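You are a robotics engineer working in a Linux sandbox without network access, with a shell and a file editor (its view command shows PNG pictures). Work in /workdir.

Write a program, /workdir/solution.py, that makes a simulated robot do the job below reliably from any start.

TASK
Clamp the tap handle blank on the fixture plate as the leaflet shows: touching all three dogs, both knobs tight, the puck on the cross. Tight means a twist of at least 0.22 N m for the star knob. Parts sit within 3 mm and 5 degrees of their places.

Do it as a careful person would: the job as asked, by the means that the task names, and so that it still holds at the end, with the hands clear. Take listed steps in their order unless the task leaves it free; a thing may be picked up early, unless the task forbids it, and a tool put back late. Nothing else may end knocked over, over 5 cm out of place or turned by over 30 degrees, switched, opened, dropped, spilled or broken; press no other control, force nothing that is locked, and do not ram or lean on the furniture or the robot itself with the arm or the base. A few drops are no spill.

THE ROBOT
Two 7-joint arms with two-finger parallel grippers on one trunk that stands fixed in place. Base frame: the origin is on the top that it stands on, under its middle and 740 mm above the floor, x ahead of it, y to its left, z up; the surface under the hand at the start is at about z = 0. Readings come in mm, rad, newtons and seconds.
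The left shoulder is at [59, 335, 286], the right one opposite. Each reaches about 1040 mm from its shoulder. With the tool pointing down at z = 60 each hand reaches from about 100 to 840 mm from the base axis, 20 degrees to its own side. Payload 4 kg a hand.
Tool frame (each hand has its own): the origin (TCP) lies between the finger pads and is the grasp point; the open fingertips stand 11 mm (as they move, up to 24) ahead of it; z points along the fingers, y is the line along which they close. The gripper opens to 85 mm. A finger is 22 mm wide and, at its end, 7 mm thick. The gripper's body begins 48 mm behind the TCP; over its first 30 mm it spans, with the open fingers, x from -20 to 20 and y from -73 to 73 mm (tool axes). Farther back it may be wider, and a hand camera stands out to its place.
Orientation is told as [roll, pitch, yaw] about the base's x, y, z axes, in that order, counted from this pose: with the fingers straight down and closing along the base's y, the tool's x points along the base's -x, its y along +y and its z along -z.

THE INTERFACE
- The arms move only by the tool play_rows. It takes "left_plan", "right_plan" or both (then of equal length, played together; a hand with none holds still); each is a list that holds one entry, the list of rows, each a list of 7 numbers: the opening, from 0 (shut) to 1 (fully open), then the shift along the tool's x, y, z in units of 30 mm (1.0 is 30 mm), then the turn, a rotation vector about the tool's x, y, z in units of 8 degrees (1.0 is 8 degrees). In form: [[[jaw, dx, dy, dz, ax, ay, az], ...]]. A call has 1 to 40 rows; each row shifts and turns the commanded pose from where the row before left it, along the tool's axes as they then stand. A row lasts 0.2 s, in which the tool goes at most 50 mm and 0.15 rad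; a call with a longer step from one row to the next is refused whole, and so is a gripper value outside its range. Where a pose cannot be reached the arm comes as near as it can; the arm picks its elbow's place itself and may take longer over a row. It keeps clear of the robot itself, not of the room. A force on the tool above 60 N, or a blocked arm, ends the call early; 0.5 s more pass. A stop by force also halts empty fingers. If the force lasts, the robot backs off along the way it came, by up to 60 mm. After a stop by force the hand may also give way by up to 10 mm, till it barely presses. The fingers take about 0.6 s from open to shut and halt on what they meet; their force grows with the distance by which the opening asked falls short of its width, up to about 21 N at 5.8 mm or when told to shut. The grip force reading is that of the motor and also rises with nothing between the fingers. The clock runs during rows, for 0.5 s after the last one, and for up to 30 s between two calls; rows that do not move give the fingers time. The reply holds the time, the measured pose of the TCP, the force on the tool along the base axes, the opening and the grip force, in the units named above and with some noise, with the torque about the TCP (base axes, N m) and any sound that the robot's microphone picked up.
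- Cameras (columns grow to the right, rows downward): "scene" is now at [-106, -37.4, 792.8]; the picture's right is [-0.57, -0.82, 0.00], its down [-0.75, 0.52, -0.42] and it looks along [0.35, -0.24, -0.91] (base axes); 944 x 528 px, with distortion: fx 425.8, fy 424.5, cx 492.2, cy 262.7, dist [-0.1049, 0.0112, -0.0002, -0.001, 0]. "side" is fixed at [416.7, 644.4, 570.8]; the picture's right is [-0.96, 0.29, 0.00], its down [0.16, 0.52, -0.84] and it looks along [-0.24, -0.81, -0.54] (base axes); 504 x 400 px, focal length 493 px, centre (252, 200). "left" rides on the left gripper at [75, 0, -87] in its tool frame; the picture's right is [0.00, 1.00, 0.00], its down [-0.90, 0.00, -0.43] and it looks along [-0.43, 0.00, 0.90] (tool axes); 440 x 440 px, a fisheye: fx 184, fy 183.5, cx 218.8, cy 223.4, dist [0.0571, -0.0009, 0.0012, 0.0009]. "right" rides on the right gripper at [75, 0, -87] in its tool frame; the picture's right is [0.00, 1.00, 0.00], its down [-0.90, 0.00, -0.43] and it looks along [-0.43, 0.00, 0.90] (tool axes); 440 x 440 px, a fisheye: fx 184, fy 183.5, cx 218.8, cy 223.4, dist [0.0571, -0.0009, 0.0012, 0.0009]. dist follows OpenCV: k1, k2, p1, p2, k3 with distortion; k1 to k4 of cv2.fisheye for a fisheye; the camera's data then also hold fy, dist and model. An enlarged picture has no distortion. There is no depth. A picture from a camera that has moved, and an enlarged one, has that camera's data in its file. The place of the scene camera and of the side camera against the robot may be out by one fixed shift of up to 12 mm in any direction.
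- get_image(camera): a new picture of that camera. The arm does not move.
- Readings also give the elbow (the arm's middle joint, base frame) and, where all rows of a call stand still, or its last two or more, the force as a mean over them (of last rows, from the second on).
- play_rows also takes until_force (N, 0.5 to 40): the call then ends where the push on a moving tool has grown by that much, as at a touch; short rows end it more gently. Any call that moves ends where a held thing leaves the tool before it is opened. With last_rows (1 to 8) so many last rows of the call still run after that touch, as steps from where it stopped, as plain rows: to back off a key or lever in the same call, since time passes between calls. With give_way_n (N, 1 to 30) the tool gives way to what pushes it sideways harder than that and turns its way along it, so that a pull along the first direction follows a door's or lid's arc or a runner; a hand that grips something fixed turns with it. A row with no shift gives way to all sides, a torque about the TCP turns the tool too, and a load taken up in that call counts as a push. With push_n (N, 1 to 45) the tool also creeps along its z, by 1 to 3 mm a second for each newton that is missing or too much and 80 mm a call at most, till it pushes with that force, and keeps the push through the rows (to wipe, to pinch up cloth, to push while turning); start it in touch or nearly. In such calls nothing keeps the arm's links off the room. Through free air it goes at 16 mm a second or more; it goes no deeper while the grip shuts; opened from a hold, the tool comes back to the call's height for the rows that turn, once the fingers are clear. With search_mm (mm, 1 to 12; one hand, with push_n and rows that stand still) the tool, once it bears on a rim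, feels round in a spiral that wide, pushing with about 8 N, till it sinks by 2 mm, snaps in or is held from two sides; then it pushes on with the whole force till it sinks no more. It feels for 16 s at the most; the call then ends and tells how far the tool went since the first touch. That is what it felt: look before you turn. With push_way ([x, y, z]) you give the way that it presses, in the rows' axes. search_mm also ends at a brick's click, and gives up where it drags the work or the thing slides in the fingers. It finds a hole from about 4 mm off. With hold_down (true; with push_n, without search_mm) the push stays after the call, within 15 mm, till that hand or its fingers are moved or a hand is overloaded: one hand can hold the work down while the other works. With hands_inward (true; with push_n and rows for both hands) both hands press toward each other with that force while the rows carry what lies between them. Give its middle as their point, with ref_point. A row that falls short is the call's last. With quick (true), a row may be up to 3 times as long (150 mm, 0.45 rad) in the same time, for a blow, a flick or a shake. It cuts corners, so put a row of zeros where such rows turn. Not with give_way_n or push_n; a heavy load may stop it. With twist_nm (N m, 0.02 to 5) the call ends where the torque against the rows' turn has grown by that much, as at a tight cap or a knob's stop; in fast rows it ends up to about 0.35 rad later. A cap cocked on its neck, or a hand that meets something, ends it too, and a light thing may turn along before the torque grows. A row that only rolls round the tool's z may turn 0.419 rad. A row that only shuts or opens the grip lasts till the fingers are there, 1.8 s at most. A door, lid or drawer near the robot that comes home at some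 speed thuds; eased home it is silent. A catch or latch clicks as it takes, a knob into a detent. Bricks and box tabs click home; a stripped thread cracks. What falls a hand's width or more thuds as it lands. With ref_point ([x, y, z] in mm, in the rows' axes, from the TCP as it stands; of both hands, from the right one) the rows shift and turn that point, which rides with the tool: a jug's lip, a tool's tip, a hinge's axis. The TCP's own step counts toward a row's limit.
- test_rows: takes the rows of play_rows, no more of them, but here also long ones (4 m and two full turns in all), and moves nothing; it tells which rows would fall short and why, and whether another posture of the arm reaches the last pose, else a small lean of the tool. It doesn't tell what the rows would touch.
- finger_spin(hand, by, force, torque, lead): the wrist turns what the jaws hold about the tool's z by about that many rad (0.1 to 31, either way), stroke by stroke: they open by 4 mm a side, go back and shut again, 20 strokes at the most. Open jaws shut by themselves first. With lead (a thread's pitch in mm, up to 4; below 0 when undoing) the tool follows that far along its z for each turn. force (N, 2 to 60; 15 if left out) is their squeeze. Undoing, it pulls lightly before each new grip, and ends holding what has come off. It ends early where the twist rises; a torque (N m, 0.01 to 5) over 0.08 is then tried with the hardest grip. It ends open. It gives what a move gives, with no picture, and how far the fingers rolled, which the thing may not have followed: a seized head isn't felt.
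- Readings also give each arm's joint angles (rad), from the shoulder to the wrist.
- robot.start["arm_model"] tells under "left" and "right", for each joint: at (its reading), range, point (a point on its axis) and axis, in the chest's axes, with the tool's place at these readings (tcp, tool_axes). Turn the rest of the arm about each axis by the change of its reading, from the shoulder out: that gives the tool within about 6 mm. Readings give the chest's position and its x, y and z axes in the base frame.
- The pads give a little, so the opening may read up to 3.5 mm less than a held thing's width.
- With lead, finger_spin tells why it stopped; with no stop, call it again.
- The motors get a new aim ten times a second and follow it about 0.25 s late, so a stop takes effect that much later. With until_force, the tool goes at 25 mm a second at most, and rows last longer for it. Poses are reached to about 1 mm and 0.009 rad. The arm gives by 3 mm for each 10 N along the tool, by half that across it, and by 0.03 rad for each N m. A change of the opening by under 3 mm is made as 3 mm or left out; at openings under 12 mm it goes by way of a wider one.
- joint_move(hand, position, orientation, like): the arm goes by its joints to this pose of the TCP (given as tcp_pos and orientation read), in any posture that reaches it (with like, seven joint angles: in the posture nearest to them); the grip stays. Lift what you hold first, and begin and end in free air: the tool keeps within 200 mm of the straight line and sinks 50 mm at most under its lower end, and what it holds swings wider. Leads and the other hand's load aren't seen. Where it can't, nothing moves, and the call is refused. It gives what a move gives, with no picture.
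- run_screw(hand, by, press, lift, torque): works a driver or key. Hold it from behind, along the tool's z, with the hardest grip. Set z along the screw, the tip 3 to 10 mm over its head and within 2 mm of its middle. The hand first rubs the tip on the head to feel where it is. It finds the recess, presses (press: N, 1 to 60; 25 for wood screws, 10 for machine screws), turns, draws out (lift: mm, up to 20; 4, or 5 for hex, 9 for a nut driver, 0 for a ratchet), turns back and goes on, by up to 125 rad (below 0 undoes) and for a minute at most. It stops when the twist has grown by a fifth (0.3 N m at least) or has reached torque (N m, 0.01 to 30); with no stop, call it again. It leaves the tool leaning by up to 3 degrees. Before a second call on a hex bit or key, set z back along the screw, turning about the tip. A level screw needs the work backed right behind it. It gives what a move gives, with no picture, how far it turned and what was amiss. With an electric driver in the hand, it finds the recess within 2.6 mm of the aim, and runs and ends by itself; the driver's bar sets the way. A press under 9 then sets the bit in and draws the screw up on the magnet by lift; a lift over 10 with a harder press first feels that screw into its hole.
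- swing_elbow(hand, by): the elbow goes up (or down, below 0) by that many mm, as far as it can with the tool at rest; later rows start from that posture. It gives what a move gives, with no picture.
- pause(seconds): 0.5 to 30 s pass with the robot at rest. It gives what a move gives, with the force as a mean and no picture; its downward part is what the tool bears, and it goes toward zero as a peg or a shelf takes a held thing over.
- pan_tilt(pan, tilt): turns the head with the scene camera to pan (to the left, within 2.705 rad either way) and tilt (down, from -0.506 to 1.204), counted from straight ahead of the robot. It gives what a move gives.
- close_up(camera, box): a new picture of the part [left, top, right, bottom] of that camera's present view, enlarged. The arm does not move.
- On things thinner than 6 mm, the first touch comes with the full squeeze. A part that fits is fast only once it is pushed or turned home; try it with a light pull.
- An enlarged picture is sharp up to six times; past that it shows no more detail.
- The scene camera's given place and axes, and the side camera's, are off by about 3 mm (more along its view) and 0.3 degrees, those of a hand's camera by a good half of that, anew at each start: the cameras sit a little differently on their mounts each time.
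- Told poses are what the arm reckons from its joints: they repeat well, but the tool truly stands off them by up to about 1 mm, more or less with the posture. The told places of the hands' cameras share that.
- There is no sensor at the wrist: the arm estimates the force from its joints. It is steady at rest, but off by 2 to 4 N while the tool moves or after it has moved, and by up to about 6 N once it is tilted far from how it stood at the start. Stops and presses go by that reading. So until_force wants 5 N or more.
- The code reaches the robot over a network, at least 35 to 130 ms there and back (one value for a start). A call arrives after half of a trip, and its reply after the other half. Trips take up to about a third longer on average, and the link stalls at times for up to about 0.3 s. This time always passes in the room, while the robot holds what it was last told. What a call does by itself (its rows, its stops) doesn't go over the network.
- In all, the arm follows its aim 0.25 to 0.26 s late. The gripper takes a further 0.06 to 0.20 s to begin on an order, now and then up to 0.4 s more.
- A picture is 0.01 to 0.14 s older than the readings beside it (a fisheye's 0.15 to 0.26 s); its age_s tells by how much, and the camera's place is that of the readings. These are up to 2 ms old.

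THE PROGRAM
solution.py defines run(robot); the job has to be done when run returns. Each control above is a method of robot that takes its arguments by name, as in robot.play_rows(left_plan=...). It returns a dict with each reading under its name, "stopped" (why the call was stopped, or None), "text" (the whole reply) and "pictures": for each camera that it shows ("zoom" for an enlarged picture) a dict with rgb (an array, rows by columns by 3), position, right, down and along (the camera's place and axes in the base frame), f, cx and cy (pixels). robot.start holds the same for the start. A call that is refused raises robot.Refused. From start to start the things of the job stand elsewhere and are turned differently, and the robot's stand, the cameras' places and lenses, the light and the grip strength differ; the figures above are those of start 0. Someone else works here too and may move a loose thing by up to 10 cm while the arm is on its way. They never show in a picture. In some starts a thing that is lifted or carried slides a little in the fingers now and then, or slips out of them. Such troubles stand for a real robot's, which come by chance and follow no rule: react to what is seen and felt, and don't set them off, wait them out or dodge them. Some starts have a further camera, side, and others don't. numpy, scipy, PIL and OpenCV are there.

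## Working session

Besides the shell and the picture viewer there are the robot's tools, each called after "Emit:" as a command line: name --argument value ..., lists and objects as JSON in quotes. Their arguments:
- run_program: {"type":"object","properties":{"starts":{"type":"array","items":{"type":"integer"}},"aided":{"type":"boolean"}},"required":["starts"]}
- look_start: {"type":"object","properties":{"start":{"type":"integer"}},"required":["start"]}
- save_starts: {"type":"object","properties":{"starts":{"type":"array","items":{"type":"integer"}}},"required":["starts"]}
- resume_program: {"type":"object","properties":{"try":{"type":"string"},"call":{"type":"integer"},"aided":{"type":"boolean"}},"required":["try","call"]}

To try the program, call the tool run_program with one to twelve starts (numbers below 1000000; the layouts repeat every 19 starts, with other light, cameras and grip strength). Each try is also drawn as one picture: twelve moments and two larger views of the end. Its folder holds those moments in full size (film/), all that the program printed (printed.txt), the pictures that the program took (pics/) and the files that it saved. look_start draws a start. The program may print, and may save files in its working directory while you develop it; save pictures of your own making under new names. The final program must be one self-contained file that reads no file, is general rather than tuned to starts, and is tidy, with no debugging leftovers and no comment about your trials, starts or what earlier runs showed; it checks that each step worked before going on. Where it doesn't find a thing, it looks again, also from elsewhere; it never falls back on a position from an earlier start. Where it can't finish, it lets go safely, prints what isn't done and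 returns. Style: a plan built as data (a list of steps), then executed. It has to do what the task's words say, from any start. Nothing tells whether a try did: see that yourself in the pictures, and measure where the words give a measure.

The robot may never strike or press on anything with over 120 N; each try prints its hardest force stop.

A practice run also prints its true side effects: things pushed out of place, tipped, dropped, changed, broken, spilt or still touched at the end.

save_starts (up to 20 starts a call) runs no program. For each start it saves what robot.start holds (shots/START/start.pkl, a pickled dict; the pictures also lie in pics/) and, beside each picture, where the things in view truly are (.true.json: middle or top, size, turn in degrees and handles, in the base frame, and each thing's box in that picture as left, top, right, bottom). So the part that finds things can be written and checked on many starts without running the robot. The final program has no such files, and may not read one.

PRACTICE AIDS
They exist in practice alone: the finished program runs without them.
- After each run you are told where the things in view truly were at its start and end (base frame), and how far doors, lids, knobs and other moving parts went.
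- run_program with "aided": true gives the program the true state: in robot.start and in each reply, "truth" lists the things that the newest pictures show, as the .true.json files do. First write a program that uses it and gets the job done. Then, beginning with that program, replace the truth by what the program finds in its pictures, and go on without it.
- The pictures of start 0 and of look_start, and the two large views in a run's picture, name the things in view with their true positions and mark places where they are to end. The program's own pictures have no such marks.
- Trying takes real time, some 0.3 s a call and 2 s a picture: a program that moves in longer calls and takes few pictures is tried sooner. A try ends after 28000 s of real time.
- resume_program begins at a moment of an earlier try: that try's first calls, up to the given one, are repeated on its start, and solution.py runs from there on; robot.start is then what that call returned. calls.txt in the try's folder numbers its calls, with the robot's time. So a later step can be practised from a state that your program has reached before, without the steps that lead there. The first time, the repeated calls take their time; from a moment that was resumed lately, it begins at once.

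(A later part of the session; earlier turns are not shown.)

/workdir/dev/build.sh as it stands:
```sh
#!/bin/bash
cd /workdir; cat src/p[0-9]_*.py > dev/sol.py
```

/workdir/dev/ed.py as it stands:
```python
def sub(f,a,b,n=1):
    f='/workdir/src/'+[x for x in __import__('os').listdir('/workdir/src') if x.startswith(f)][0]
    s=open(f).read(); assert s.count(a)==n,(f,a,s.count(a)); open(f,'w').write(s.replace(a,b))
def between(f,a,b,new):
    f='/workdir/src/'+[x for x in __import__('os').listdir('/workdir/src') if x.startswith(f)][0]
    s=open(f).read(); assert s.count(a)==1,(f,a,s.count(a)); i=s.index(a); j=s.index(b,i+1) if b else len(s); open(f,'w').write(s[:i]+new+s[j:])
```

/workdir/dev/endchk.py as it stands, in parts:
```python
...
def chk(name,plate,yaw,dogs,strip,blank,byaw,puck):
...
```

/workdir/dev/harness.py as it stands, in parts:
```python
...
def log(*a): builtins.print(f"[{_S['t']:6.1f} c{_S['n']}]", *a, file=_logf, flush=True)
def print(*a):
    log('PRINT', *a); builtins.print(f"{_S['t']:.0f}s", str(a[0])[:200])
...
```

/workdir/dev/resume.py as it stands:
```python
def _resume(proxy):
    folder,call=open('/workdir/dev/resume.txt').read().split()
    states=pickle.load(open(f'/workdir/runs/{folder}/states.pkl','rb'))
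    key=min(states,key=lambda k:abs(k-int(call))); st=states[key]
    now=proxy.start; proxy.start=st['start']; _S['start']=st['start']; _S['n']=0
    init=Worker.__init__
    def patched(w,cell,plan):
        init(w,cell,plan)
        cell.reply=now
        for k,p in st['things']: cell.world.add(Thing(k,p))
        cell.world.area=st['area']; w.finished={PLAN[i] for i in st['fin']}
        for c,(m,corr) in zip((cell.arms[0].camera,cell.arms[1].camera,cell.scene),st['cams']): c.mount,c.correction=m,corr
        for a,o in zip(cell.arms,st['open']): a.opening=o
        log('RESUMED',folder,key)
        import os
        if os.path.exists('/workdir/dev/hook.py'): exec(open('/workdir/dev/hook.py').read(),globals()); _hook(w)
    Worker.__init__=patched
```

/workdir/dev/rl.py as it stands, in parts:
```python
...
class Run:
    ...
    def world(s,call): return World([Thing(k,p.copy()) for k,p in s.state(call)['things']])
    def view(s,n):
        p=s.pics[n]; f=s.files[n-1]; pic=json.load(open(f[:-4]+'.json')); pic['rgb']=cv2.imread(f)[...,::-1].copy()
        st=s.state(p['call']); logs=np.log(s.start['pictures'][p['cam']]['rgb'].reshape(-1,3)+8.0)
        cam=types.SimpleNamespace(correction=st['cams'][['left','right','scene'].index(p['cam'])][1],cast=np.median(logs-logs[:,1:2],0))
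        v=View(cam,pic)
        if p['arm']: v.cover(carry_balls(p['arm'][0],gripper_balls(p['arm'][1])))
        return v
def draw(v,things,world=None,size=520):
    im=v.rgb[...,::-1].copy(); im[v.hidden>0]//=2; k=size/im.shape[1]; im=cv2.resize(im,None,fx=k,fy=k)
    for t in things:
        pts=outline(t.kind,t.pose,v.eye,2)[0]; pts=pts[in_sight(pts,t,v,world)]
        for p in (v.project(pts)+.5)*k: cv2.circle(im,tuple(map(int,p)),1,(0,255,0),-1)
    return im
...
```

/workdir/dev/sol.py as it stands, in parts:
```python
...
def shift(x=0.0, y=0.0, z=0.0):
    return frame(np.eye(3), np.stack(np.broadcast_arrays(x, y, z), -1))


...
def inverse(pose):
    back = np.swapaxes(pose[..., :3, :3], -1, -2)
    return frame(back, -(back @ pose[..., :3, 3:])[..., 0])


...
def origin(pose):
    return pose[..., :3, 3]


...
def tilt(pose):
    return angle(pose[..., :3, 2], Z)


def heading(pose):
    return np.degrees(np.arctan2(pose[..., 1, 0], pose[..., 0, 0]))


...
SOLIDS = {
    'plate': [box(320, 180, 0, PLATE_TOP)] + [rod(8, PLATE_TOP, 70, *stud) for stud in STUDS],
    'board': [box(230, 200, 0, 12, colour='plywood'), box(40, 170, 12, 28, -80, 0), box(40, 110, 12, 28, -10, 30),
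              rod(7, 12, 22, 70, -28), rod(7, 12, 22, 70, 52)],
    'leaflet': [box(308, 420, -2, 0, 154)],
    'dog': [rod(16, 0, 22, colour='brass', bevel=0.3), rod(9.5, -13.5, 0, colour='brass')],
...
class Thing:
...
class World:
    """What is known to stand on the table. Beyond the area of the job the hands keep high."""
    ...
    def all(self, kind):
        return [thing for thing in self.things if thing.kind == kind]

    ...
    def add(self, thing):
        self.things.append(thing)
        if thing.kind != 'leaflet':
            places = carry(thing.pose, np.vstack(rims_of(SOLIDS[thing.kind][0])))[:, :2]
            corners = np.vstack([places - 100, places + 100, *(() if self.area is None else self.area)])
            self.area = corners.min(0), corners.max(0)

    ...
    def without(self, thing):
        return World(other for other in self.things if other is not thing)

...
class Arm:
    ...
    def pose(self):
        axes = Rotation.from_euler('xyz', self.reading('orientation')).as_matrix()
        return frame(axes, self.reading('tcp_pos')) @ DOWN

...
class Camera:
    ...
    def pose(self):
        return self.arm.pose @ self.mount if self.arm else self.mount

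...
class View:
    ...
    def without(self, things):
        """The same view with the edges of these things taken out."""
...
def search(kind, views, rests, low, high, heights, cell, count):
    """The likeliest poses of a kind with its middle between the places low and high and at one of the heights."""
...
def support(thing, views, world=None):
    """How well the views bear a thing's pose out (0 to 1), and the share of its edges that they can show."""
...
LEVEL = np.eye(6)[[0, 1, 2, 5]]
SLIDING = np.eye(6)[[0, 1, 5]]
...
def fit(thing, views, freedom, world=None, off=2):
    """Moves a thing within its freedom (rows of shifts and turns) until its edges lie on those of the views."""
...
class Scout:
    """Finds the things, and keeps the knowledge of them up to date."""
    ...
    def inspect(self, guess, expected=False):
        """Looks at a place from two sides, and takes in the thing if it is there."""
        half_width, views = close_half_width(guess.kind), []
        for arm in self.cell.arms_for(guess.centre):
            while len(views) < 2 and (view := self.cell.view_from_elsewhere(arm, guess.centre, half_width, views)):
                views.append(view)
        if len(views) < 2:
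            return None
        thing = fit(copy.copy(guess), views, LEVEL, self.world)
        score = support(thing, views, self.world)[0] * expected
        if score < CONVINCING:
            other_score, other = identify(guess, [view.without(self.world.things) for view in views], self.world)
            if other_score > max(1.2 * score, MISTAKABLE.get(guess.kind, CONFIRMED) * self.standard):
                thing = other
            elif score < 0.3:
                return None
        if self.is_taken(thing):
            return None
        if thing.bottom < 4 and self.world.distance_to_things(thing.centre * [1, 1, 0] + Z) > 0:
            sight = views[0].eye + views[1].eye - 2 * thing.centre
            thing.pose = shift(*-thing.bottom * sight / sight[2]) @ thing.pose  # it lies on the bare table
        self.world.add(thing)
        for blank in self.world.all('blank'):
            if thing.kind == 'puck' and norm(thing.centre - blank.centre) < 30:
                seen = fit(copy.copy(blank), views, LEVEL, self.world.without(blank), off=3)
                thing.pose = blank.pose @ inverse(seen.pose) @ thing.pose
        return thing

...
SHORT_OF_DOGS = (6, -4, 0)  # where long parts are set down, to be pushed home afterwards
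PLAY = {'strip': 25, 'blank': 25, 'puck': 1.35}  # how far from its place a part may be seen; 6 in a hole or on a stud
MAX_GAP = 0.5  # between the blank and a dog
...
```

View /tmp/a.png

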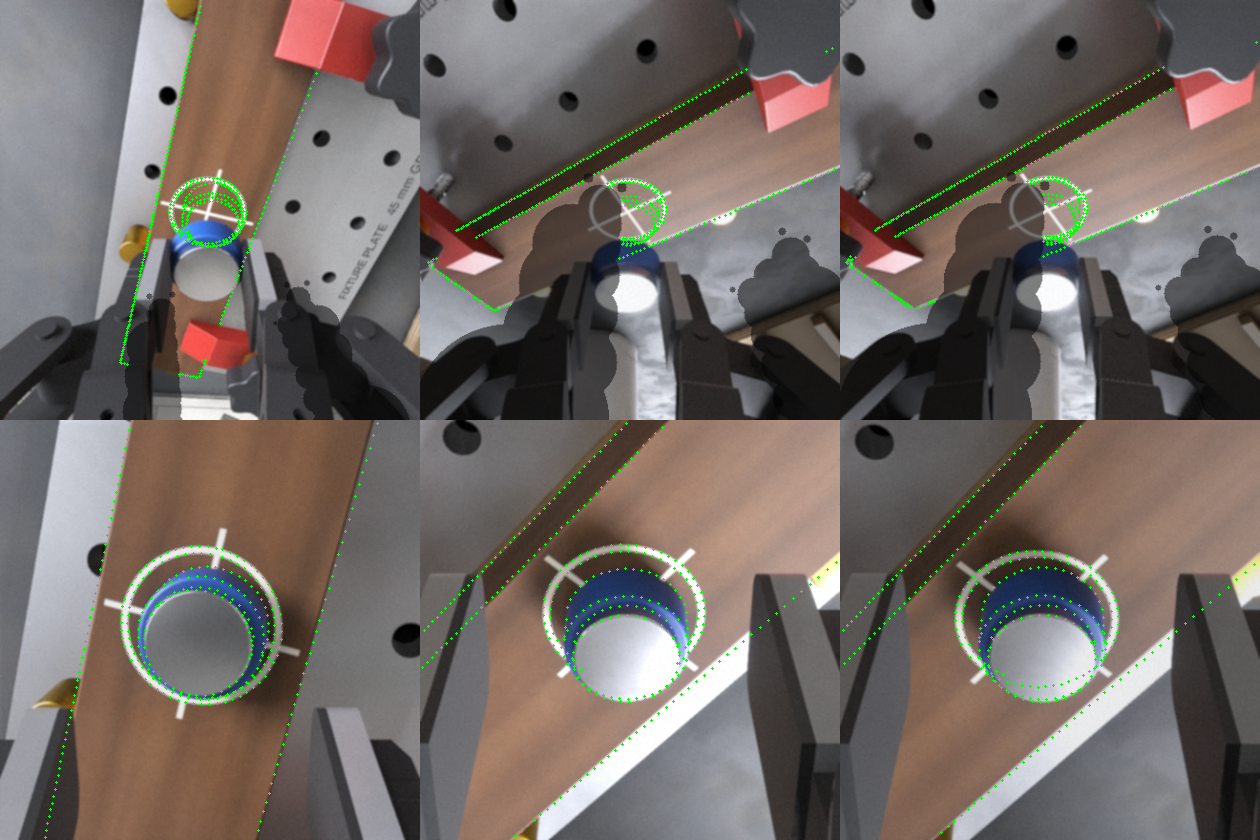

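```bash
cd /workdir/dev; cat > t31.py <<'E'
import sys,glob,re,copy
sys.path.insert(0,'/workdir/dev')
from rl import *
R=Run('061','209'); R.files=R.files[1:]
ims=[]
for ns,c in (((39,40),(243.5,-178.5)),((44,45),(245,-178.7))):
    w=R.world(R.pics[ns[0]]['call']); blank=w.all('blank')[0]; rest=[t for t in w.things if t.kind not in('puck','blank')]
    views=[R.view(n) for n in ns]; p0=Thing('puck',shift(*c,50))
    P=fit(copy.copy(p0),views,LEVEL); B=fit(copy.copy(blank),views,LEVEL,World(rest+[P]),off=3)
    print('LEVEL',origin(P.pose),origin(B.pose-blank.pose),heading(B.pose)-heading(blank.pose),origin(inverse(B.pose)@P.pose))
    for v in views:
        p=fit(copy.copy(p0),[v],SLIDING,off=3); W=World(rest+[p]); b=fit(copy.copy(blank),[v],SLIDING,W,off=3)
        print(v.eye-p.centre,origin(p.pose),origin(b.pose-blank.pose),heading(b.pose)-heading(blank.pose),origin(inverse(b.pose)@p.pose),support(p,[v])[0],support(b,[v],W)[0])
        ims.append(draw(v,[p,b],W,620))
cv2.imwrite('/tmp/a.png',np.hstack(ims[:2]))
E
python t31.py
```

```text
LEVEL [ 243.5 -179.1   49.5] [-0.8 -2.6 -4.4] 0.009454249312454976 [-1.  -0.1 27.9]
[109.7  63.1 179.6] [ 243.7 -179.2   50. ] [ 1.3 -1.5  0. ] -0.6198812031581156 [ 0.7  1.4 24. ] 0.6019694016454229 0.6011297284381708
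[  1.7  91.3 178.5] [ 243.6 -178.7   50. ] [ 1.3 -1.4  0. ] 0.07254931256238706 [ 1.   1.1 24. ] 0.6089258843486981 0.5549484882882508
LEVEL [ 245.6 -178.4   50.1] [-0.6 -1.2 -3.7] 0.8477437349888248 [-3.  -0.8 27.8]
[109.9  61.6 177.7] [ 245.4 -178.6   50. ] [ 1.2 -0.3  0. ] 0.35441225371940277 [-1.2  0.7 24. ] 0.584408144260924 0.5563038549027328
[  1.2  90.4 177.8] [ 245.6 -178.4   50. ] [ 1.6 -0.5  0. ] 0.9632649202484345 [-0.9  0.4 24. ] 0.6068335226413367 0.5643560213563245
```

View /tmp/a.png

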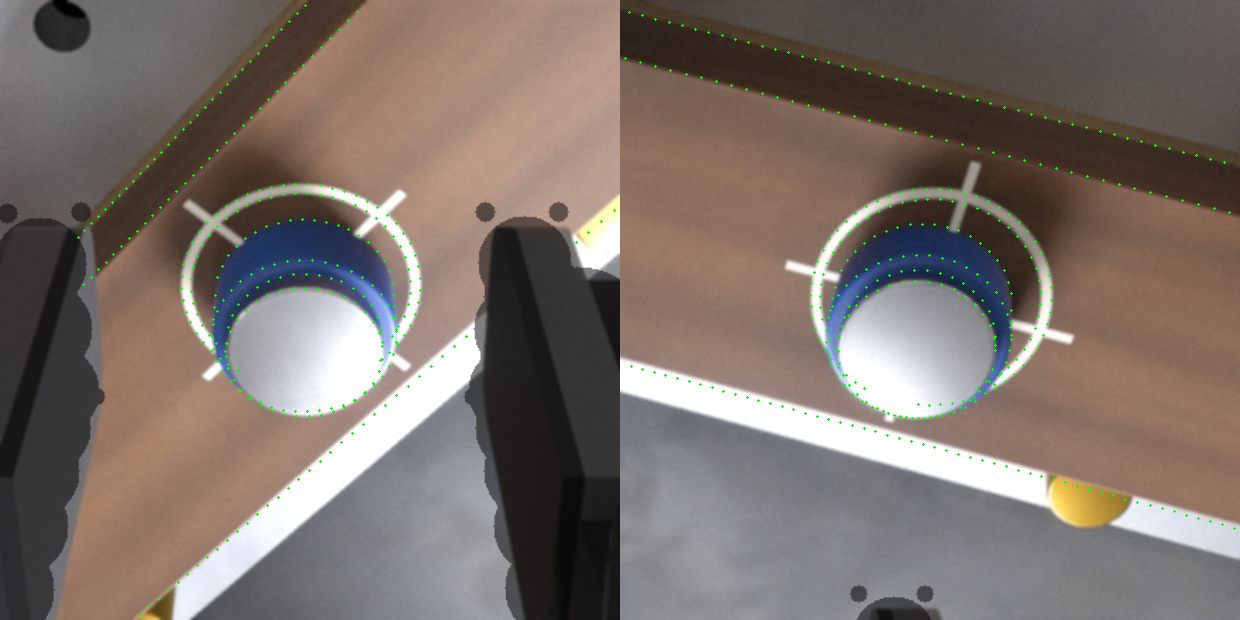

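```bash
cd /workdir; python - <<'E'
import sys; sys.path.insert(0,'/workdir/dev')
from ed import *
between('p7', '''        for blank in self.world.all('blank'):
            if thing.kind == 'puck\'''', '''    def follow_plate''', '''        for blank in self.world.all('blank') if thing.kind == 'puck' else ():
            self.refer_to_cross(thing, blank, views)
        return thing

    def refer_to_cross(self, puck, blank, views):
        """If the puck stands near the cross, measures its place by the ring round the cross, view by view."""
        top = SOLIDS['blank'][0].high
        x, y, z = origin(inverse(blank.pose) @ puck.pose)
        if np.hypot(x, y) < 8 and abs(z - top) < 4 and tilt(puck.pose) < 4:
            puck.pose = blank.pose @ shift(x, y, top)
            seen = ([fit(copy.copy(thing), [view], SLIDING, self.world.without(thing), off=3).pose
                     for thing in (blank, puck)] for view in views)
            puck.pose = blank.pose @ shift(*np.mean([origin(inverse(under) @ over) for under, over in seen], 0))

''')
sub('p8', "'puck': 1.35}", "'puck': 1.55}")
E
bash dev/build.sh; cd dev; cat > t32.py <<'E'
import sys,glob,re,copy,types
sys.path.insert(0,'/workdir/dev')
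from rl import *
for f in sorted(glob.glob('/workdir/runs/0[4-6]*/log.txt')+glob.glob('/workdir/runs/03[6-9]*/log.txt')):
    run,start=re.search(r'(\d+)_start(\d+)',f).groups()
    if 'found puck' not in open(f).read() or run=='059': continue
    R=Run(run,start)
    if run=='061': R.files=R.files[1:]
    for i,l in enumerate(R.log):
        m=re.search(r'found puck \[(.*?)\] T0.0.*err \[(.*?)\]',l)
        if not m: continue
        c=np.array(m[1].split(),float)
        if c[2]<52: continue
        ns=[n for n,p in R.pics.items() if p['line']<i][-2:]
        w=R.world(R.pics[ns[0]]['call']); blank=w.all('blank')[0]; w=World([t for t in w.things if t.kind!='puck'])
        views=[R.view(n) for n in ns]
        p=fit(Thing('puck',shift(*c[:2],50)),views,LEVEL); z=p.pose[2,3]; w.add(p)
        Scout(types.SimpleNamespace(world=w)).refer_to_cross(p,blank,views)
        print(run,start,round(z,1),origin(inverse(blank.pose)@p.pose),end=' | ')
E
python t32.py; sed -n '/def inspect/,/def follow_plate/p' ../src/p7*.py | tail -24; awk 'length>120' sol.py
```

```text
037 100 49.2 [ 0.8 -0.4 24. ] | 037 100 49.7 [-0.1  0.2 24. ] | 037 109 48.4 [-0.5 -0.4 24. ] | 037 98 51.0 [ 0.6  0.5 24. ] | 038 97 49.6 [ 0.4 -0.7 24. ] | 039 128 50.0 [ 0.4  1.1 24. ] | 039 128 50.3 [ 0.2  1.3 24. ] | 039 151 49.3 [ 0.5  1.  24. ] | 039 151 49.6 [ 0.2  0.8 24. ] | 039 151 52.4 [ 1.4  1.1 24. ] | 039 151 49.7 [ 0.3  0.4 24. ] | 039 151 49.1 [ 0.4  0.6 24. ] | 039 151 49.5 [ 1.1  0.9 24. ] | 039 151 49.3 [ 0.7  0.5 24. ] | 040 105 49.5 [-1.  -0.4 24. ] | 043 135 49.8 [ 1.   2.2 24. ] | 043 135 49.3 [ 0.2  1.4 24. ] | 060 206 50.1 [ 0.2  1.3 24. ] | 060 209 49.3 [ 0.4 -1.5 24. ] | 061 209 48.1 [ 0.4 -2.1 24. ] | 061 209 49.5 [ 0.9  1.3 24. ] | 061 209 50.1 [-1.1  0.5 24. ] |                 thing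 = other
            elif score < 0.3:
                return None
        if self.is_taken(thing):
            return None
        if thing.bottom < 4 and self.world.distance_to_things(thing.centre * [1, 1, 0] + Z) > 0:
            sight = views[0].eye + views[1].eye - 2 * thing.centre
            thing.pose = shift(*-thing.bottom * sight / sight[2]) @ thing.pose  # it lies on the bare table
        self.world.add(thing)
        for blank in self.world.all('blank') if thing.kind == 'puck' else ():
            self.refer_to_cross(thing, blank, views)
        return thing

    def refer_to_cross(self, puck, blank, views):
        """If the puck stands near the cross, measures its place by the ring round the cross, view by view."""
        top = SOLIDS['blank'][0].high
        x, y, z = origin(inverse(blank.pose) @ puck.pose)
        if np.hypot(x, y) < 8 and abs(z - top) < 4 and tilt(puck.pose) < 4:
            puck.pose = blank.pose @ shift(x, y, top)
            seen = ([fit(copy.copy(thing), [view], SLIDING, self.world.without(thing), off=3).pose
                     for thing in (blank, puck)] for view in views)
            puck.pose = blank.pose @ shift(*np.mean([origin(inverse(under) @ over) for under, over in seen], 0))

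    def follow_plate(self, view):
```

```bash
cd /workdir; cp dev/sol.py solution.py; rm -rf /tmp/src_062; cp -r src /tmp/src_062; python -m pyflakes solution.py; cat dev/endchk.py
```

```text
import numpy as np,sys
def chk(name,plate,yaw,dogs,strip,blank,byaw,puck):
    a=np.radians(yaw); R=np.array([[np.cos(a),np.sin(a)],[-np.sin(a),np.cos(a)]])
    D=np.array(dogs,float); L=(D-plate)@R.T
    N=np.array([min([(-135,25),(-45,70),(90,70)],key=lambda n:np.hypot(*(l-n))) for l in L],float)
    P=np.vstack([D,plate]); Q=np.vstack([N,[0,0]]); p=P-P.mean(0); q=Q-Q.mean(0)
    a=np.arctan2((q[:,0]*p[:,1]-q[:,1]*p[:,0]).sum(),(p*q).sum()); R=np.array([[np.cos(a),np.sin(a)],[-np.sin(a),np.cos(a)]]); o=P.mean(0)-Q.mean(0)@R
    f=lambda x:((np.array(x)-o)@R.T-[-2.4,34.9]).round(1)
    print(name,'strip',f(strip),'blank',f(blank),'dyaw',round((byaw-np.degrees(a)+90)%180-90,1),'puck-blank',round(np.hypot(*np.subtract(puck,blank)),1))
python3.13: No module named pyflakes
```

Emit:
run_program --starts '[210,211,212,213,214,215,216,217,218,219]'

```text
start 210: the program ran to its end; ended at 1055 s after 613 calls; force stops 0; side effects: none; picture: runs/062_start210/film.png
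truly, at the start (base frame, mm): fixture plate middle [220.0, -100.0, 35.0], turned -90.0 degrees; brass stop dog middle [207.0, 187.0, 30.0], turned -170.0 degrees; brass stop dog middle [319.0, 103.0, 18.0], turned -36.0 degrees; brass stop dog middle [133.0, 220.0, 30.0], turned 78.0 degrees; fiberboard spoil strip middle [291.0, -547.0, 26.0], turned 1.0 degrees; walnut tap handle blank middle [290.0, -460.0, 34.0], turned 1.0 degrees; touch-off puck middle [282.0, 100.0, 14.0], turned -95.0 degrees; heel post middle [170.0, 323.0, 15.0], turned 39.0 degrees; clamp bar middle [230.0, -382.0, 28.0], turned -89.0 degrees; heel post middle [295.0, 229.0, 23.0], turned -94.0 degrees; clamp bar middle [350.0, -381.0, 28.0], turned -89.0 degrees; star knob middle [346.0, 173.0, 24.0], turned 70.0 degrees; star knob middle [279.0, 173.0, 24.0], turned -151.0 degrees; fixture leaflet middle [511.0, -91.0, 133.0], turned -86.0 degrees; pin board middle [245.0, 212.0, 14.0], turned -90.0 degrees; green t-shirt middle [498.0, 678.0, 48.0], its own corners (two of the hem, then the upper outer ends) [[592.0, 686.0, 7.0], [487.0, 658.0, 6.0], [579.0, 807.0, 16.0], [567.0, 618.0, 5.0]], the middle of its top edge [388.0, 710.0, 9.0], 12% lying open
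truly, at the end (base frame, mm): fixture plate middle [220.0, -99.0, 35.0], turned -90.0 degrees; brass stop dog middle [246.0, 36.0, 22.0], turned -122.0 degrees; brass stop dog middle [290.0, -189.0, 22.0], turned 20.0 degrees; brass stop dog middle [291.0, -55.0, 22.0], turned 79.0 degrees; fiberboard spoil strip middle [255.0, -97.0, 22.0], turned 90.0 degrees; walnut tap handle blank middle [255.0, -97.0, 38.0], turned 90.0 degrees; touch-off puck middle [255.0, -97.0, 58.0], turned -96.0 degrees; heel post middle [155.0, -189.0, 27.0], turned -34.0 degrees; clamp bar middle [195.0, -188.0, 56.0], turned -91.0 degrees; heel post middle [155.0, -9.0, 27.0], turned 102.0 degrees; clamp bar middle [197.0, -8.0, 56.0], turned -90.0 degrees; star knob middle [200.0, -189.0, 73.0], turned 52.0 degrees; star knob middle [201.0, -9.0, 73.0], turned -76.0 degrees; blue towel middle [122.0, -697.0, 24.0], its own corners [[117.0, -642.0, 1.0], [-6.0, -675.0, 15.0], [116.0, -745.0, 48.0], [248.0, -610.0, 1.0]], 22% lying open; folded green t-shirt middle [94.0, 716.0, 29.0], turned -89.0 degrees; folded green t-shirt middle [111.0, 721.0, 9.0], turned -91.0 degrees
The blank is clamped.

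start 211: the program ran to its end; ended at 1032 s after 616 calls; force stops 0; side effects: none; picture: runs/062_start211/film.png
truly, at the start (base frame, mm): fixture plate middle [220.0, -100.0, 35.0], turned -90.0 degrees; brass stop dog middle [284.0, 282.0, 30.0], turned 72.0 degrees; brass stop dog middle [279.0, 244.0, 30.0], turned 173.0 degrees; brass stop dog middle [269.0, 103.0, 30.0], turned -154.0 degrees; fiberboard spoil strip middle [315.0, -543.0, 26.0], turned -2.0 degrees; walnut tap handle blank middle [317.0, -456.0, 34.0], turned -2.0 degrees; touch-off puck middle [322.0, 105.0, 20.0], turned -11.0 degrees; heel post middle [90.0, 264.0, 11.0], turned -93.0 degrees; clamp bar middle [259.0, -376.0, 28.0], turned -92.0 degrees; heel post middle [271.0, 145.0, 35.0], turned -169.0 degrees; clamp bar middle [379.0, -380.0, 28.0], turned -92.0 degrees; star knob middle [364.0, 263.0, 24.0], turned -146.0 degrees; star knob middle [218.0, 136.0, 24.0], turned 83.0 degrees; fixture leaflet middle [497.0, -72.0, 133.0], turned -86.0 degrees; pin board middle [250.0, 200.0, 14.0], turned -93.0 degrees
truly, at the end (base frame, mm): fixture plate middle [220.0, -100.0, 35.0], turned -90.0 degrees; brass stop dog middle [245.0, 35.0, 22.0], turned -34.0 degrees; brass stop dog middle [290.0, -55.0, 22.0], turned -136.0 degrees; brass stop dog middle [290.0, -190.0, 22.0], turned -136.0 degrees; fiberboard spoil strip middle [255.0, -98.0, 22.0], turned 90.0 degrees; walnut tap handle blank middle [254.0, -98.0, 38.0], turned 90.0 degrees; touch-off puck middle [254.0, -98.0, 58.0], turned -77.0 degrees; heel post middle [155.0, -190.0, 27.0], turned -165.0 degrees; clamp bar middle [195.0, -190.0, 56.0], turned -90.0 degrees; heel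 post middle [155.0, -9.0, 27.0], turned -169.0 degrees; clamp bar middle [196.0, -9.0, 56.0], turned -90.0 degrees; star knob middle [199.0, -190.0, 73.0], turned 113.0 degrees; star knob middle [200.0, -10.0, 73.0], turned 168.0 degrees; blue towel middle [122.0, -697.0, 24.0], its own corners [[117.0, -642.0, 1.0], [-6.0, -675.0, 15.0], [116.0, -745.0, 48.0], [248.0, -610.0, 1.0]], 22% lying open; folded green t-shirt middle [94.0, 716.0, 29.0], turned -89.0 degrees; folded green t-shirt middle [111.0, 721.0, 9.0], turned -91.0 degrees
Trouble with "put the strip at (-2.4, 34.9)": the strip slipped out of the fingers
The blank is clamped.

start 212: the program ran to its end; ended at 1200 s after 755 calls; force stops 0; side effects: none; picture: runs/062_start212/film.png
truly, at the start (base frame, mm): fixture plate middle [270.0, -150.0, 35.0], turned -90.0 degrees; brass stop dog middle [235.0, 293.0, 8.0], turned 180.0 degrees; brass stop dog middle [413.0, 150.0, 18.0], turned 43.0 degrees; brass stop dog middle [245.0, 154.0, 30.0], turned -118.0 degrees; fiberboard spoil strip middle [306.0, -556.0, 26.0], turned -2.0 degrees; walnut tap handle blank middle [309.0, -469.0, 34.0], turned -2.0 degrees; touch-off puck middle [332.0, 40.0, 15.0], turned -7.0 degrees; heel post middle [193.0, 258.0, 23.0], turned 80.0 degrees; clamp bar middle [251.0, -390.0, 28.0], turned -92.0 degrees; heel post middle [279.0, 52.0, 35.0], turned 165.0 degrees; clamp bar middle [371.0, -393.0, 28.0], turned -92.0 degrees; star knob middle [426.0, 208.0, 14.0], turned 49.0 degrees; star knob middle [164.0, 97.0, 12.0], turned 40.0 degrees; fixture leaflet middle [570.0, -167.0, 133.0], turned -89.0 degrees; pin board middle [290.0, 150.0, 14.0], turned -90.0 degrees;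 stock board middle [308.0, -471.0, 11.0], turned -92.0 degrees
truly, at the end (base frame, mm): fixture plate middle [270.0, -150.0, 35.0], turned -90.0 degrees; brass stop dog middle [340.0, -240.0, 22.0], turned -7.0 degrees; brass stop dog middle [340.0, -104.0, 22.0], turned -11.0 degrees; brass stop dog middle [295.0, -14.0, 22.0], turned -124.0 degrees; fiberboard spoil strip middle [305.0, -147.0, 22.0], turned 90.0 degrees; walnut tap handle blank middle [305.0, -147.0, 38.0], turned 90.0 degrees; touch-off puck middle [305.0, -147.0, 58.0], turned 8.0 degrees; heel post middle [205.0, -240.0, 27.0], turned 153.0 degrees; clamp bar middle [245.0, -240.0, 56.0], turned -90.0 degrees; heel post middle [205.0, -60.0, 27.0], turned 168.0 degrees; clamp bar middle [246.0, -60.0, 56.0], turned -89.0 degrees; star knob middle [250.0, -240.0, 73.0], turned -76.0 degrees; star knob middle [250.0, -60.0, 73.0], turned -161.0 degrees; folded green t-shirt middle [143.0, 666.0, 29.0], turned -89.0 degrees; blue towel middle [172.0, -747.0, 24.0], its own corners [[168.0, -692.0, 1.0], [44.0, -725.0, 15.0], [167.0, -795.0, 48.0], [299.0, -660.0, 1.0]], 22% lying open; folded green t-shirt middle [160.0, 671.0, 9.0], turned -91.0 degrees
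Trouble with "put the dog at (-135, 25)": not found: knob
The blank is clamped.

start 213: the program ran to its end; ended at 897 s after 565 calls; force stops 0; side effects: none; picture: runs/062_start213/film.png
truly, at the start (base frame, mm): fixture plate middle [270.0, -150.0, 35.0], turned -90.0 degrees; brass stop dog middle [413.0, 222.0, 18.0], turned -102.0 degrees; brass stop dog middle [332.0, 171.0, 30.0], turned -69.0 degrees; brass stop dog middle [366.0, 61.0, 30.0], turned -9.0 degrees; fiberboard spoil strip middle [310.0, -539.0, 26.0], turned 1.0 degrees; walnut tap handle blank middle [308.0, -452.0, 34.0], turned 1.0 degrees; touch-off puck middle [245.0, 193.0, 20.0], turned 67.0 degrees; heel post middle [167.0, 201.0, 23.0], turned 128.0 degrees; clamp bar middle [247.0, -375.0, 28.0], turned -89.0 degrees; heel post middle [427.0, 177.0, 14.0], turned -74.0 degrees; clamp bar middle [367.0, -373.0, 28.0], turned -89.0 degrees; star knob middle [194.0, 261.0, 12.0], turned -75.0 degrees; star knob middle [277.0, 59.0, 24.0], turned -34.0 degrees; fixture leaflet middle [568.0, -98.0, 133.0], turned -88.0 degrees; pin board middle [290.0, 150.0, 14.0], turned -90.0 degrees; stock board middle [308.0, -454.0, 11.0], turned -89.0 degrees
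truly, at the end (base frame, mm): fixture plate middle [270.0, -149.0, 35.0], turned -90.0 degrees; brass stop dog middle [340.0, -240.0, 22.0], turned -15.0 degrees; brass stop dog middle [340.0, -104.0, 22.0], turned -33.0 degrees; brass stop dog middle [295.0, -14.0, 22.0], turned -34.0 degrees; fiberboard spoil strip middle [305.0, -147.0, 22.0], turned 90.0 degrees; walnut tap handle blank middle [305.0, -147.0, 38.0], turned 90.0 degrees; touch-off puck middle [304.0, -147.0, 58.0], turned -83.0 degrees; heel post middle [205.0, -59.0, 27.0], turned 153.0 degrees; clamp bar middle [245.0, -240.0, 56.0], turned -90.0 degrees; heel post middle [205.0, -239.0, 27.0], turned -83.0 degrees; clamp bar middle [246.0, -59.0, 56.0], turned -90.0 degrees; star knob middle [250.0, -59.0, 73.0], turned -127.0 degrees; star knob middle [250.0, -239.0, 73.0], turned -62.0 degrees; folded green t-shirt middle [143.0, 666.0, 29.0], turned -89.0 degrees; blue towel middle [172.0, -747.0, 24.0], its own corners [[168.0, -692.0, 1.0], [44.0, -725.0, 15.0], [167.0, -795.0, 48.0], [299.0, -660.0, 1.0]], 22% lying open; folded green t-shirt middle [160.0, 671.0, 9.0], turned -91.0 degrees
Trouble with "put the dog at (90, 70)": the dog slipped out of the fingers
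The blank is clamped.

start 214: the program ran to its end; ended at 1008 s after 592 calls; force stops 0; side effects: none; picture: runs/062_start214/film.png
truly, at the start (base frame, mm): fixture plate middle [270.0, -150.0, 35.0], turned -90.0 degrees; brass stop dog middle [262.0, 41.0, 18.0], turned -121.0 degrees; brass stop dog middle [220.0, 258.0, 18.0], turned 22.0 degrees; brass stop dog middle [405.0, 9.0, 8.0], turned 1.0 degrees; fiberboard spoil strip middle [292.0, -557.0, 26.0], turned 0.0 degrees; walnut tap handle blank middle [292.0, -470.0, 34.0], turned 0.0 degrees; touch-off puck middle [314.0, 64.0, 20.0], turned 33.0 degrees; heel post middle [271.0, 262.0, 15.0], turned 178.0 degrees; clamp bar middle [231.0, -392.0, 28.0], turned -90.0 degrees; heel post middle [404.0, 103.0, 35.0], turned 166.0 degrees; clamp bar middle [351.0, -391.0, 28.0], turned -90.0 degrees; star knob middle [373.0, 228.0, 24.0], turned 27.0 degrees; star knob middle [386.0, 157.0, 24.0], turned -86.0 degrees; fixture leaflet middle [569.0, -278.0, 133.0], turned -93.0 degrees; pin board middle [290.0, 150.0, 14.0], turned -90.0 degrees
truly, at the end (base frame, mm): fixture plate middle [270.0, -150.0, 35.0], turned -90.0 degrees; brass stop dog middle [295.0, -15.0, 22.0], turned -136.0 degrees; brass stop dog middle [340.0, -105.0, 22.0], turned -26.0 degrees; brass stop dog middle [340.0, -240.0, 22.0], turned 26.0 degrees; fiberboard spoil strip middle [305.0, -148.0, 22.0], turned 90.0 degrees; walnut tap handle blank middle [304.0, -148.0, 38.0], turned 90.0 degrees; touch-off puck middle [304.0, -147.0, 58.0], turned 47.0 degrees; heel post middle [205.0, -240.0, 27.0], turned -129.0 degrees; clamp bar middle [245.0, -61.0, 56.0], turned -90.0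 degrees; heel post middle [205.0, -60.0, 27.0], turned 44.0 degrees; clamp bar middle [245.0, -240.0, 56.0], turned -90.0 degrees; star knob middle [250.0, -240.0, 73.0], turned -69.0 degrees; star knob middle [250.0, -60.0, 73.0], turned -69.0 degrees; folded green t-shirt middle [144.0, 666.0, 29.0], turned -89.0 degrees; blue towel middle [172.0, -747.0, 24.0], its own corners [[167.0, -692.0, 1.0], [44.0, -725.0, 15.0], [166.0, -795.0, 48.0], [298.0, -660.0, 1.0]], 22% lying open; folded green t-shirt middle [161.0, 671.0, 9.0], turned -91.0 degrees
Trouble with "put the post at (90, -65)": something has moved at the post
Trouble with "put the post at (90, -65)": the left hand did not arrive (it fell short)
The blank is clamped.

start 215: the program ran to its end; ended at 870 s after 538 calls; force stops 0; side effects: none; picture: runs/062_start215/film.png
truly, at the start (base frame, mm): fixture plate middle [232.0, -144.0, 35.0], turned -83.0 degrees; brass stop dog middle [308.0, 258.0, 18.0], turned 156.0 degrees; brass stop dog middle [246.0, 191.0, 30.0], turned 11.0 degrees; brass stop dog middle [340.0, 53.0, 30.0], turned -25.0 degrees; fiberboard spoil strip middle [298.0, -567.0, 26.0], turned -4.0 degrees; walnut tap handle blank middle [304.0, -480.0, 34.0], turned -4.0 degrees; touch-off puck middle [290.0, 102.0, 20.0], turned 100.0 degrees; heel post middle [415.0, 44.0, 23.0], turned 45.0 degrees; clamp bar middle [249.0, -399.0, 28.0], turned -94.0 degrees; heel post middle [193.0, 52.0, 35.0], turned 7.0 degrees; clamp bar middle [369.0, -406.0, 28.0], turned -94.0 degrees; star knob middle [389.0, 216.0, 24.0], turned 72.0 degrees; star knob middle [401.0, 114.0, 24.0], turned -97.0 degrees; fixture leaflet middle [573.0, -186.0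, 133.0], turned -89.0 degrees; pin board middle [290.0, 150.0, 14.0], turned -90.0 degrees; stock board middle [304.0, -482.0, 11.0], turned -94.0 degrees
truly, at the end (base frame, mm): fixture plate middle [232.0, -144.0, 35.0], turned -83.0 degrees; brass stop dog middle [312.0, -225.0, 22.0], turned -161.0 degrees; brass stop dog middle [240.0, -7.0, 22.0], turned 18.0 degrees; brass stop dog middle [296.0, -91.0, 22.0], turned -49.0 degrees; fiberboard spoil strip middle [266.0, -137.0, 22.0], turned 97.0 degrees; walnut tap handle blank middle [266.0, -137.0, 38.0], turned 97.0 degrees; touch-off puck middle [266.0, -136.0, 58.0], turned 78.0 degrees; heel post middle [157.0, -62.0, 27.0], turned 4.0 degrees; clamp bar middle [217.0, -237.0, 56.0], turned -83.0 degrees; heel post middle [177.0, -241.0, 27.0], turned 86.0 degrees; clamp bar middle [198.0, -58.0, 56.0], turned -83.0 degrees; star knob middle [201.0, -57.0, 73.0], turned 59.0 degrees; star knob middle [222.0, -236.0, 73.0], turned -139.0 degrees; folded green t-shirt middle [143.0, 666.0, 29.0], turned -89.0 degrees; blue towel middle [172.0, -747.0, 24.0], its own corners [[168.0, -692.0, 1.0], [44.0, -725.0, 15.0], [167.0, -795.0, 48.0], [299.0, -660.0, 1.0]], 22% lying open; folded green t-shirt middle [160.0, 671.0, 9.0], turned -91.0 degrees
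The blank is clamped.

start 216: the program ran to its end; ended at 1349 s after 731 calls; force stops 0; side effects: none; picture: runs/062_start216/film.png
truly, at the start (base frame, mm): fixture plate middle [220.0, -200.0, 35.0], turned -90.0 degrees; brass stop dog middle [123.0, 94.0, 18.0], turned 117.0 degrees; brass stop dog middle [177.0, 3.0, 18.0], turned 103.0 degrees; brass stop dog middle [358.0, 167.0, 30.0], turned 85.0 degrees; fiberboard spoil strip middle [249.0, -618.0, 26.0], turned 6.0 degrees; walnut tap handle blank middle [241.0, -532.0, 34.0], turned 6.0 degrees; touch-off puck middle [214.0, 65.0, 20.0], turned 107.0 degrees; heel post middle [156.0, 221.0, 15.0], turned 33.0 degrees; clamp bar middle [173.0, -460.0, 28.0], turned -84.0 degrees; heel post middle [353.0, -65.0, 11.0], turned 174.0 degrees; clamp bar middle [293.0, -448.0, 28.0], turned -84.0 degrees; star knob middle [300.0, 170.0, 24.0], turned -121.0 degrees; star knob middle [300.0, 31.0, 24.0], turned 109.0 degrees; fixture leaflet middle [486.0, -123.0, 133.0], turned -90.0 degrees; pin board middle [244.0, 108.0, 14.0], turned -91.0 degrees
truly, at the end (base frame, mm): fixture plate middle [224.0, -199.0, 35.0], turned -89.0 degrees; brass stop dog middle [297.0, -288.0, 22.0], turned 148.0 degrees; brass stop dog middle [246.0, -63.0, 22.0], turned 58.0 degrees; brass stop dog middle [293.0, -153.0, 22.0], turned -29.0 degrees; fiberboard spoil strip middle [259.0, -196.0, 22.0], turned 91.0 degrees; walnut tap handle blank middle [259.0, -196.0, 38.0], turned 91.0 degrees; touch-off puck middle [259.0, -195.0, 58.0], turned 105.0 degrees; heel post middle [161.0, -291.0, 27.0], turned 72.0 degrees; clamp bar middle [202.0, -289.0, 56.0], turned -88.0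 degrees; heel post middle [157.0, -111.0, 27.0], turned 48.0 degrees; clamp bar middle [198.0, -110.0, 56.0], turned -88.0 degrees; star knob middle [206.0, -289.0, 73.0], turned -64.0 degrees; star knob middle [202.0, -110.0, 73.0], turned -154.0 degrees; folded green t-shirt middle [93.0, 616.0, 29.0], turned -89.0 degrees; stock board middle [241.0, -534.0, 11.0], turned -84.0 degrees; folded green t-shirt middle [110.0, 621.0, 9.0], turned -91.0 degrees
Trouble with "put the post at (90, -65)": something has moved at the post
Trouble with "put the knob at (90, -20)": the knob is stuck
Trouble with "put the knob at (90, -20)": the knob is stuck
Trouble with "put the knob at (90, -20)": the knob is stuck
Trouble with "tighten the knob at (90, -20)": 'NoneType' object has no attribute 'centre'
Trouble with "tighten the knob at (90, -20)": 'NoneType' object has no attribute 'centre'
Trouble with "tighten the knob at (90, -20)": 'NoneType' object has no attribute 'centre'
Trouble with "tighten the knob at (90, -20)": 'NoneType' object has no attribute 'centre'
Trouble with "tighten the knob at (90, -20)": something has moved at the knob
The blank is clamped.

start 217: the program ran to its end; ended at 1032 s after 634 calls; force stops 0; side effects: none; picture: runs/062_start217/film.png
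truly, at the start (base frame, mm): fixture plate middle [232.0, -108.0, 35.0], turned 176.0 degrees; brass stop dog middle [268.0, 141.0, 18.0], turned 80.0 degrees; brass stop dog middle [160.0, 214.0, 13.0], turned -78.0 degrees; brass stop dog middle [169.0, 346.0, 18.0], turned -98.0 degrees; fiberboard spoil strip middle [293.0, -456.0, 26.0], turned -1.0 degrees; walnut tap handle blank middle [293.0, -369.0, 34.0], turned -1.0 degrees; touch-off puck middle [364.0, 359.0, 15.0], turned 80.0 degrees; heel post middle [242.0, 271.0, 31.0], turned 20.0 degrees; clamp bar middle [235.0, -291.0, 28.0], turned -91.0 degrees; heel post middle [197.0, 139.0, 15.0], turned 39.0 degrees; clamp bar middle [355.0, -292.0, 28.0], turned -91.0 degrees; star knob middle [360.0, 300.0, 24.0], turned 90.0 degrees; star knob middle [390.0, 169.0, 24.0], turned -85.0 degrees; green t-shirt middle [548.0, 728.0, 48.0], its own corners (two of the hem, then the upper outer ends) [[642.0, 736.0, 7.0], [537.0, 708.0, 6.0], [629.0, 857.0, 16.0], [617.0, 668.0, 5.0]], the middle of its top edge [438.0, 760.0, 9.0], 12% lying open; shirt tub middle [540.0, 750.0, 43.0], turned -90.0 degrees; fixture leaflet middle [569.0, 25.0, 133.0], turned -89.0 degrees
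truly, at the end (base frame, mm): fixture plate middle [232.0, -108.0, 35.0], turned 176.0 degrees; brass stop dog middle [365.0, -142.0, 22.0], turned 11.0 degrees; brass stop dog middle [137.0, -172.0, 22.0], turned -139.0 degrees; brass stop dog middle [271.0, -181.0, 22.0], turned -67.0 degrees; fiberboard spoil strip middle [232.0, -143.0, 22.0], turned -4.0 degrees; walnut tap handle blank middle [232.0, -142.0, 38.0], turned -4.0 degrees; touch-off puck middle [232.0, -143.0, 58.0], turned 167.0 degrees; heel post middle [326.0, -49.0, 27.0], turned 175.0 degrees; clamp bar middle [143.0, -78.0, 56.0], turned 176.0 degrees; heel post middle [147.0, -36.0, 27.0], turned 136.0 degrees; clamp bar middle [324.0, -89.0, 56.0], turned 176.0 degrees; star knob middle [323.0, -94.0, 73.0], turned 8.0 degrees; star knob middle [143.0, -81.0, 73.0], turned -108.0 degrees; blue towel middle [172.0, -647.0, 24.0], its own corners [[167.0, -592.0, 1.0], [44.0, -625.0, 15.0], [166.0, -695.0, 48.0], [298.0, -560.0, 1.0]], 22% lying open; folded green t-shirt middle [144.0, 766.0, 29.0], turned -89.0 degrees; folded green t-shirt middle [161.0, 771.0, 9.0], turned -91.0 degrees
Trouble with "put the post at (-90, -65)": no free way for the right hand
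The blank is clamped.

start 218: the program ran to its end; ended at 931 s after 577 calls; force stops 0; side effects: none; picture: runs/062_start218/film.png
truly, at the start (base frame, mm): fixture plate middle [266.0, -75.0, 35.0], turned -26.0 degrees; brass stop dog middle [246.0, 235.0, 30.0], turned -98.0 degrees; brass stop dog middle [263.0, 349.0, 30.0], turned 93.0 degrees; brass stop dog middle [312.0, 189.0, 30.0], turned -41.0 degrees; fiberboard spoil strip middle [325.0, -498.0, 26.0], turned 0.0 degrees; walnut tap handle blank middle [325.0, -411.0, 34.0], turned 0.0 degrees; touch-off puck middle [206.0, 357.0, 16.0], turned 81.0 degrees; heel post middle [317.0, 246.0, 35.0], turned -98.0 degrees; clamp bar middle [266.0, -333.0, 28.0], turned -90.0 degrees; heel post middle [244.0, 168.0, 35.0], turned 126.0 degrees; clamp bar middle [386.0, -334.0, 28.0], turned -90.0 degrees; star knob middle [367.0, 325.0, 24.0], turned -45.0 degrees; star knob middle [388.0, 225.0, 24.0], turned -75.0 degrees; fixture leaflet middle [560.0, -50.0, 133.0], turned -90.0 degrees; pin board middle [290.0, 250.0, 14.0], turned -90.0 degrees; green t-shirt middle [548.0, 728.0, 48.0], its own corners (two of the hem, then the upper outer ends) [[642.0, 736.0, 7.0], [537.0, 708.0, 6.0], [629.0, 857.0, 16.0], [617.0, 668.0, 5.0]], the middle of its top edge [438.0, 760.0, 9.0], 12% lying open
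truly, at the end (base frame, mm): fixture plate middle [266.0, -76.0, 35.0], turned -26.0 degrees; brass stop dog middle [378.0, -52.0, 22.0], turned 135.0 degrees; brass stop dog middle [256.0, 7.0, 22.0], turned 49.0 degrees; brass stop dog middle [155.0, 5.0, 22.0], turned -37.0 degrees; fiberboard spoil strip middle [279.0, -44.0, 22.0], turned -26.0 degrees; walnut tap handle blank middle [278.0, -44.0, 38.0], turned 154.0 degrees; touch-off puck middle [279.0, -44.0, 58.0], turned 177.0 degrees; heel post middle [318.0, -174.0, 27.0], turned -167.0 degrees; clamp bar middle [175.0, -59.0, 56.0], turned -26.0 degrees; heel post middle [157.0, -96.0, 27.0], turned 38.0 degrees; clamp bar middle [337.0, -137.0, 56.0], turned -25.0 degrees; star knob middle [338.0, -133.0, 73.0], turned 170.0 degrees; star knob middle [176.0, -55.0, 73.0], turned -10.0 degrees; blue towel middle [172.0, -647.0, 24.0], its own corners [[167.0, -592.0, 1.0], [44.0, -625.0, 15.0], [166.0, -695.0, 48.0], [298.0, -560.0, 1.0]], 22% lying open; folded green t-shirt middle [144.0, 766.0, 29.0], turned -89.0 degrees; folded green t-shirt middle [161.0, 771.0, 9.0], turned -91.0 degrees
Trouble with "put the knob at (90, -20)": the fingers closed to 0 mm, not on the knob
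Trouble with "put the knob at (90, -20)": the knob slipped out of the fingers
The blank is clamped.

start 219: the program ran to its end; ended at 1435 s after 914 calls; force stops 0; side effects: none; picture: runs/062_start219/film.png
truly, at the start (base frame, mm): fixture plate middle [265.0, -97.0, 35.0], turned 170.0 degrees; brass stop dog middle [240.0, 176.0, 30.0], turned -84.0 degrees; brass stop dog middle [180.0, 62.0, 30.0], turned -179.0 degrees; brass stop dog middle [265.0, 112.0, 30.0], turned 128.0 degrees; fiberboard spoil strip middle [300.0, -542.0, 26.0], turned 2.0 degrees; walnut tap handle blank middle [297.0, -455.0, 34.0], turned 2.0 degrees; touch-off puck middle [346.0, 55.0, 20.0], turned -170.0 degrees; heel post middle [265.0, 26.0, 11.0], turned 71.0 degrees; clamp bar middle [236.0, -379.0, 28.0], turned -88.0 degrees; heel post middle [167.0, 101.0, 23.0], turned 19.0 degrees; clamp bar middle [356.0, -376.0, 28.0], turned -88.0 degrees; star knob middle [369.0, 219.0, 24.0], turned 76.0 degrees; star knob middle [384.0, 144.0, 24.0], turned 149.0 degrees; fixture leaflet middle [574.0, -94.0, 133.0], turned -92.0 degrees; pin board middle [290.0, 150.0, 14.0], turned -90.0 degrees; green t-shirt middle [548.0, 628.0, 48.0], its own corners (two of the hem, then the upper outer ends) [[642.0, 636.0, 7.0], [537.0, 609.0, 6.0], [628.0, 757.0, 16.0], [617.0, 568.0, 5.0]], the middle of its top edge [437.0, 660.0, 9.0], 12% lying open
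truly, at the end (base frame, mm): fixture plate middle [265.0, -96.0, 35.0], turned 170.0 degrees; brass stop dog middle [394.0, -145.0, 22.0], turned -113.0 degrees; brass stop dog middle [297.0, -173.0, 22.0], turned -145.0 degrees; brass stop dog middle [164.0, -149.0, 22.0], turned -14.0 degrees; fiberboard spoil strip middle [262.0, -131.0, 22.0], turned -10.0 degrees; walnut tap handle blank middle [262.0, -131.0, 38.0], turned -10.0 degrees; touch-off puck middle [262.0, -129.0, 58.0], turned 148.0 degrees; heel post middle [188.0, -16.0, 27.0], turned -96.0 degrees; clamp bar middle [182.0, -56.0, 56.0], turned 170.0 degrees; heel post middle [365.0, -48.0, 27.0], turned 19.0 degrees; clamp bar middle [359.0, -88.0, 56.0], turned 167.0 degrees; star knob middle [180.0, -61.0, 73.0], turned -171.0 degrees; star knob middle [357.0, -92.0, 73.0], turned -179.0 degrees; folded green t-shirt middle [143.0, 666.0, 29.0], turned -89.0 degrees; blue towel middle [172.0, -747.0, 24.0], its own corners [[168.0, -692.0, 1.0], [44.0, -725.0, 15.0], [167.0, -795.0, 48.0], [299.0, -660.0, 1.0]], 22% lying open; folded green t-shirt middle [160.0, 671.0, 9.0], turned -91.0 degrees
Trouble with "put the dog at (90, 70)": the dog slipped out of the fingers
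Trouble with "put the post at (90, -65)": something has moved at the post
Trouble with "put the puck at (-2.4, 34.9)": the right hand did not arrive (stopped in row 2 (right hand): the held thing left the tool; the commanded pose is now the measured one)
Trouble with "put the puck at (-2.4, 34.9)": the puck slipped out of the fingers
The blank is clamped.
```

```bash
cd /workdir/dev; python - <<'E'
from endchk import chk
chk('210',(220,-99),-90,[(246,36),(290,-189),(291,-55)],(255,-97),(255,-97),90,(255,-97))
chk('211',(220,-100),-90,[(245,35),(290,-55),(290,-190)],(255,-98),(254,-98),90,(254,-98))
chk('212',(270,-150),-90,[(340,-240),(340,-104),(295,-14)],(305,-147),(305,-147),90,(305,-147))
chk('213',(270,-149),-90,[(340,-240),(340,-104),(295,-14)],(305,-147),(305,-147),90,(304,-147))
chk('214',(270,-150),-90,[(295,-15),(340,-105),(340,-240)],(305,-148),(304,-148),90,(304,-147))
chk('215',(232,-144),-83,[(312,-225),(240,-7),(296,-91)],(266,-137),(266,-137),97,(266,-136))
chk('216',(224,-199),-89,[(297,-288),(246,-63),(293,-153)],(259,-196),(259,-196),91,(259,-195))
chk('217',(232,-108),176,[(365,-142),(137,-172),(271,-181)],(232,-143),(232,-142),-4,(232,-143))
chk('218',(266,-76),-26,[(378,-52),(256,7),(155,5)],(279,-44),(278,-44),154,(279,-44))
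chk('219',(265,-96),170,[(394,-145),(297,-173),(164,-149)],(262,-131),(262,-131),-10,(262,-129))
E
```

```text
210 strip [ 0.2 -0.3] blank [ 0.2 -0.3] dyaw 0.3 puck-blank 0.0
211 strip [0.4 0.1] blank [ 0.4 -0.9] dyaw 0.0 puck-blank 0.0
212 strip [-0.1  0.1] blank [-0.1  0.1] dyaw -0.0 puck-blank 0.0
213 strip [0.2 0.1] blank [0.2 0.1] dyaw 0.1 puck-blank 1.0
214 strip [0.4 0.1] blank [ 0.4 -0.9] dyaw 0.0 puck-blank 1.0
215 strip [-0.5 -0.1] blank [-0.5 -0.1] dyaw 0.0 puck-blank 1.0
216 strip [-0.  -0.1] blank [-0.  -0.1] dyaw -0.4 puck-blank 1.0
217 strip [-0.4 -0.1] blank [-0.3 -1.1] dyaw -0.1 puck-blank 1.0
218 strip [ 0.1 -0.6] blank [-0.8 -1. ] dyaw -0.3 puck-blank 1.0
219 strip [-0.6 -0. ] blank [-0.6 -0. ] dyaw 0.3 puck-blank 2.0
```

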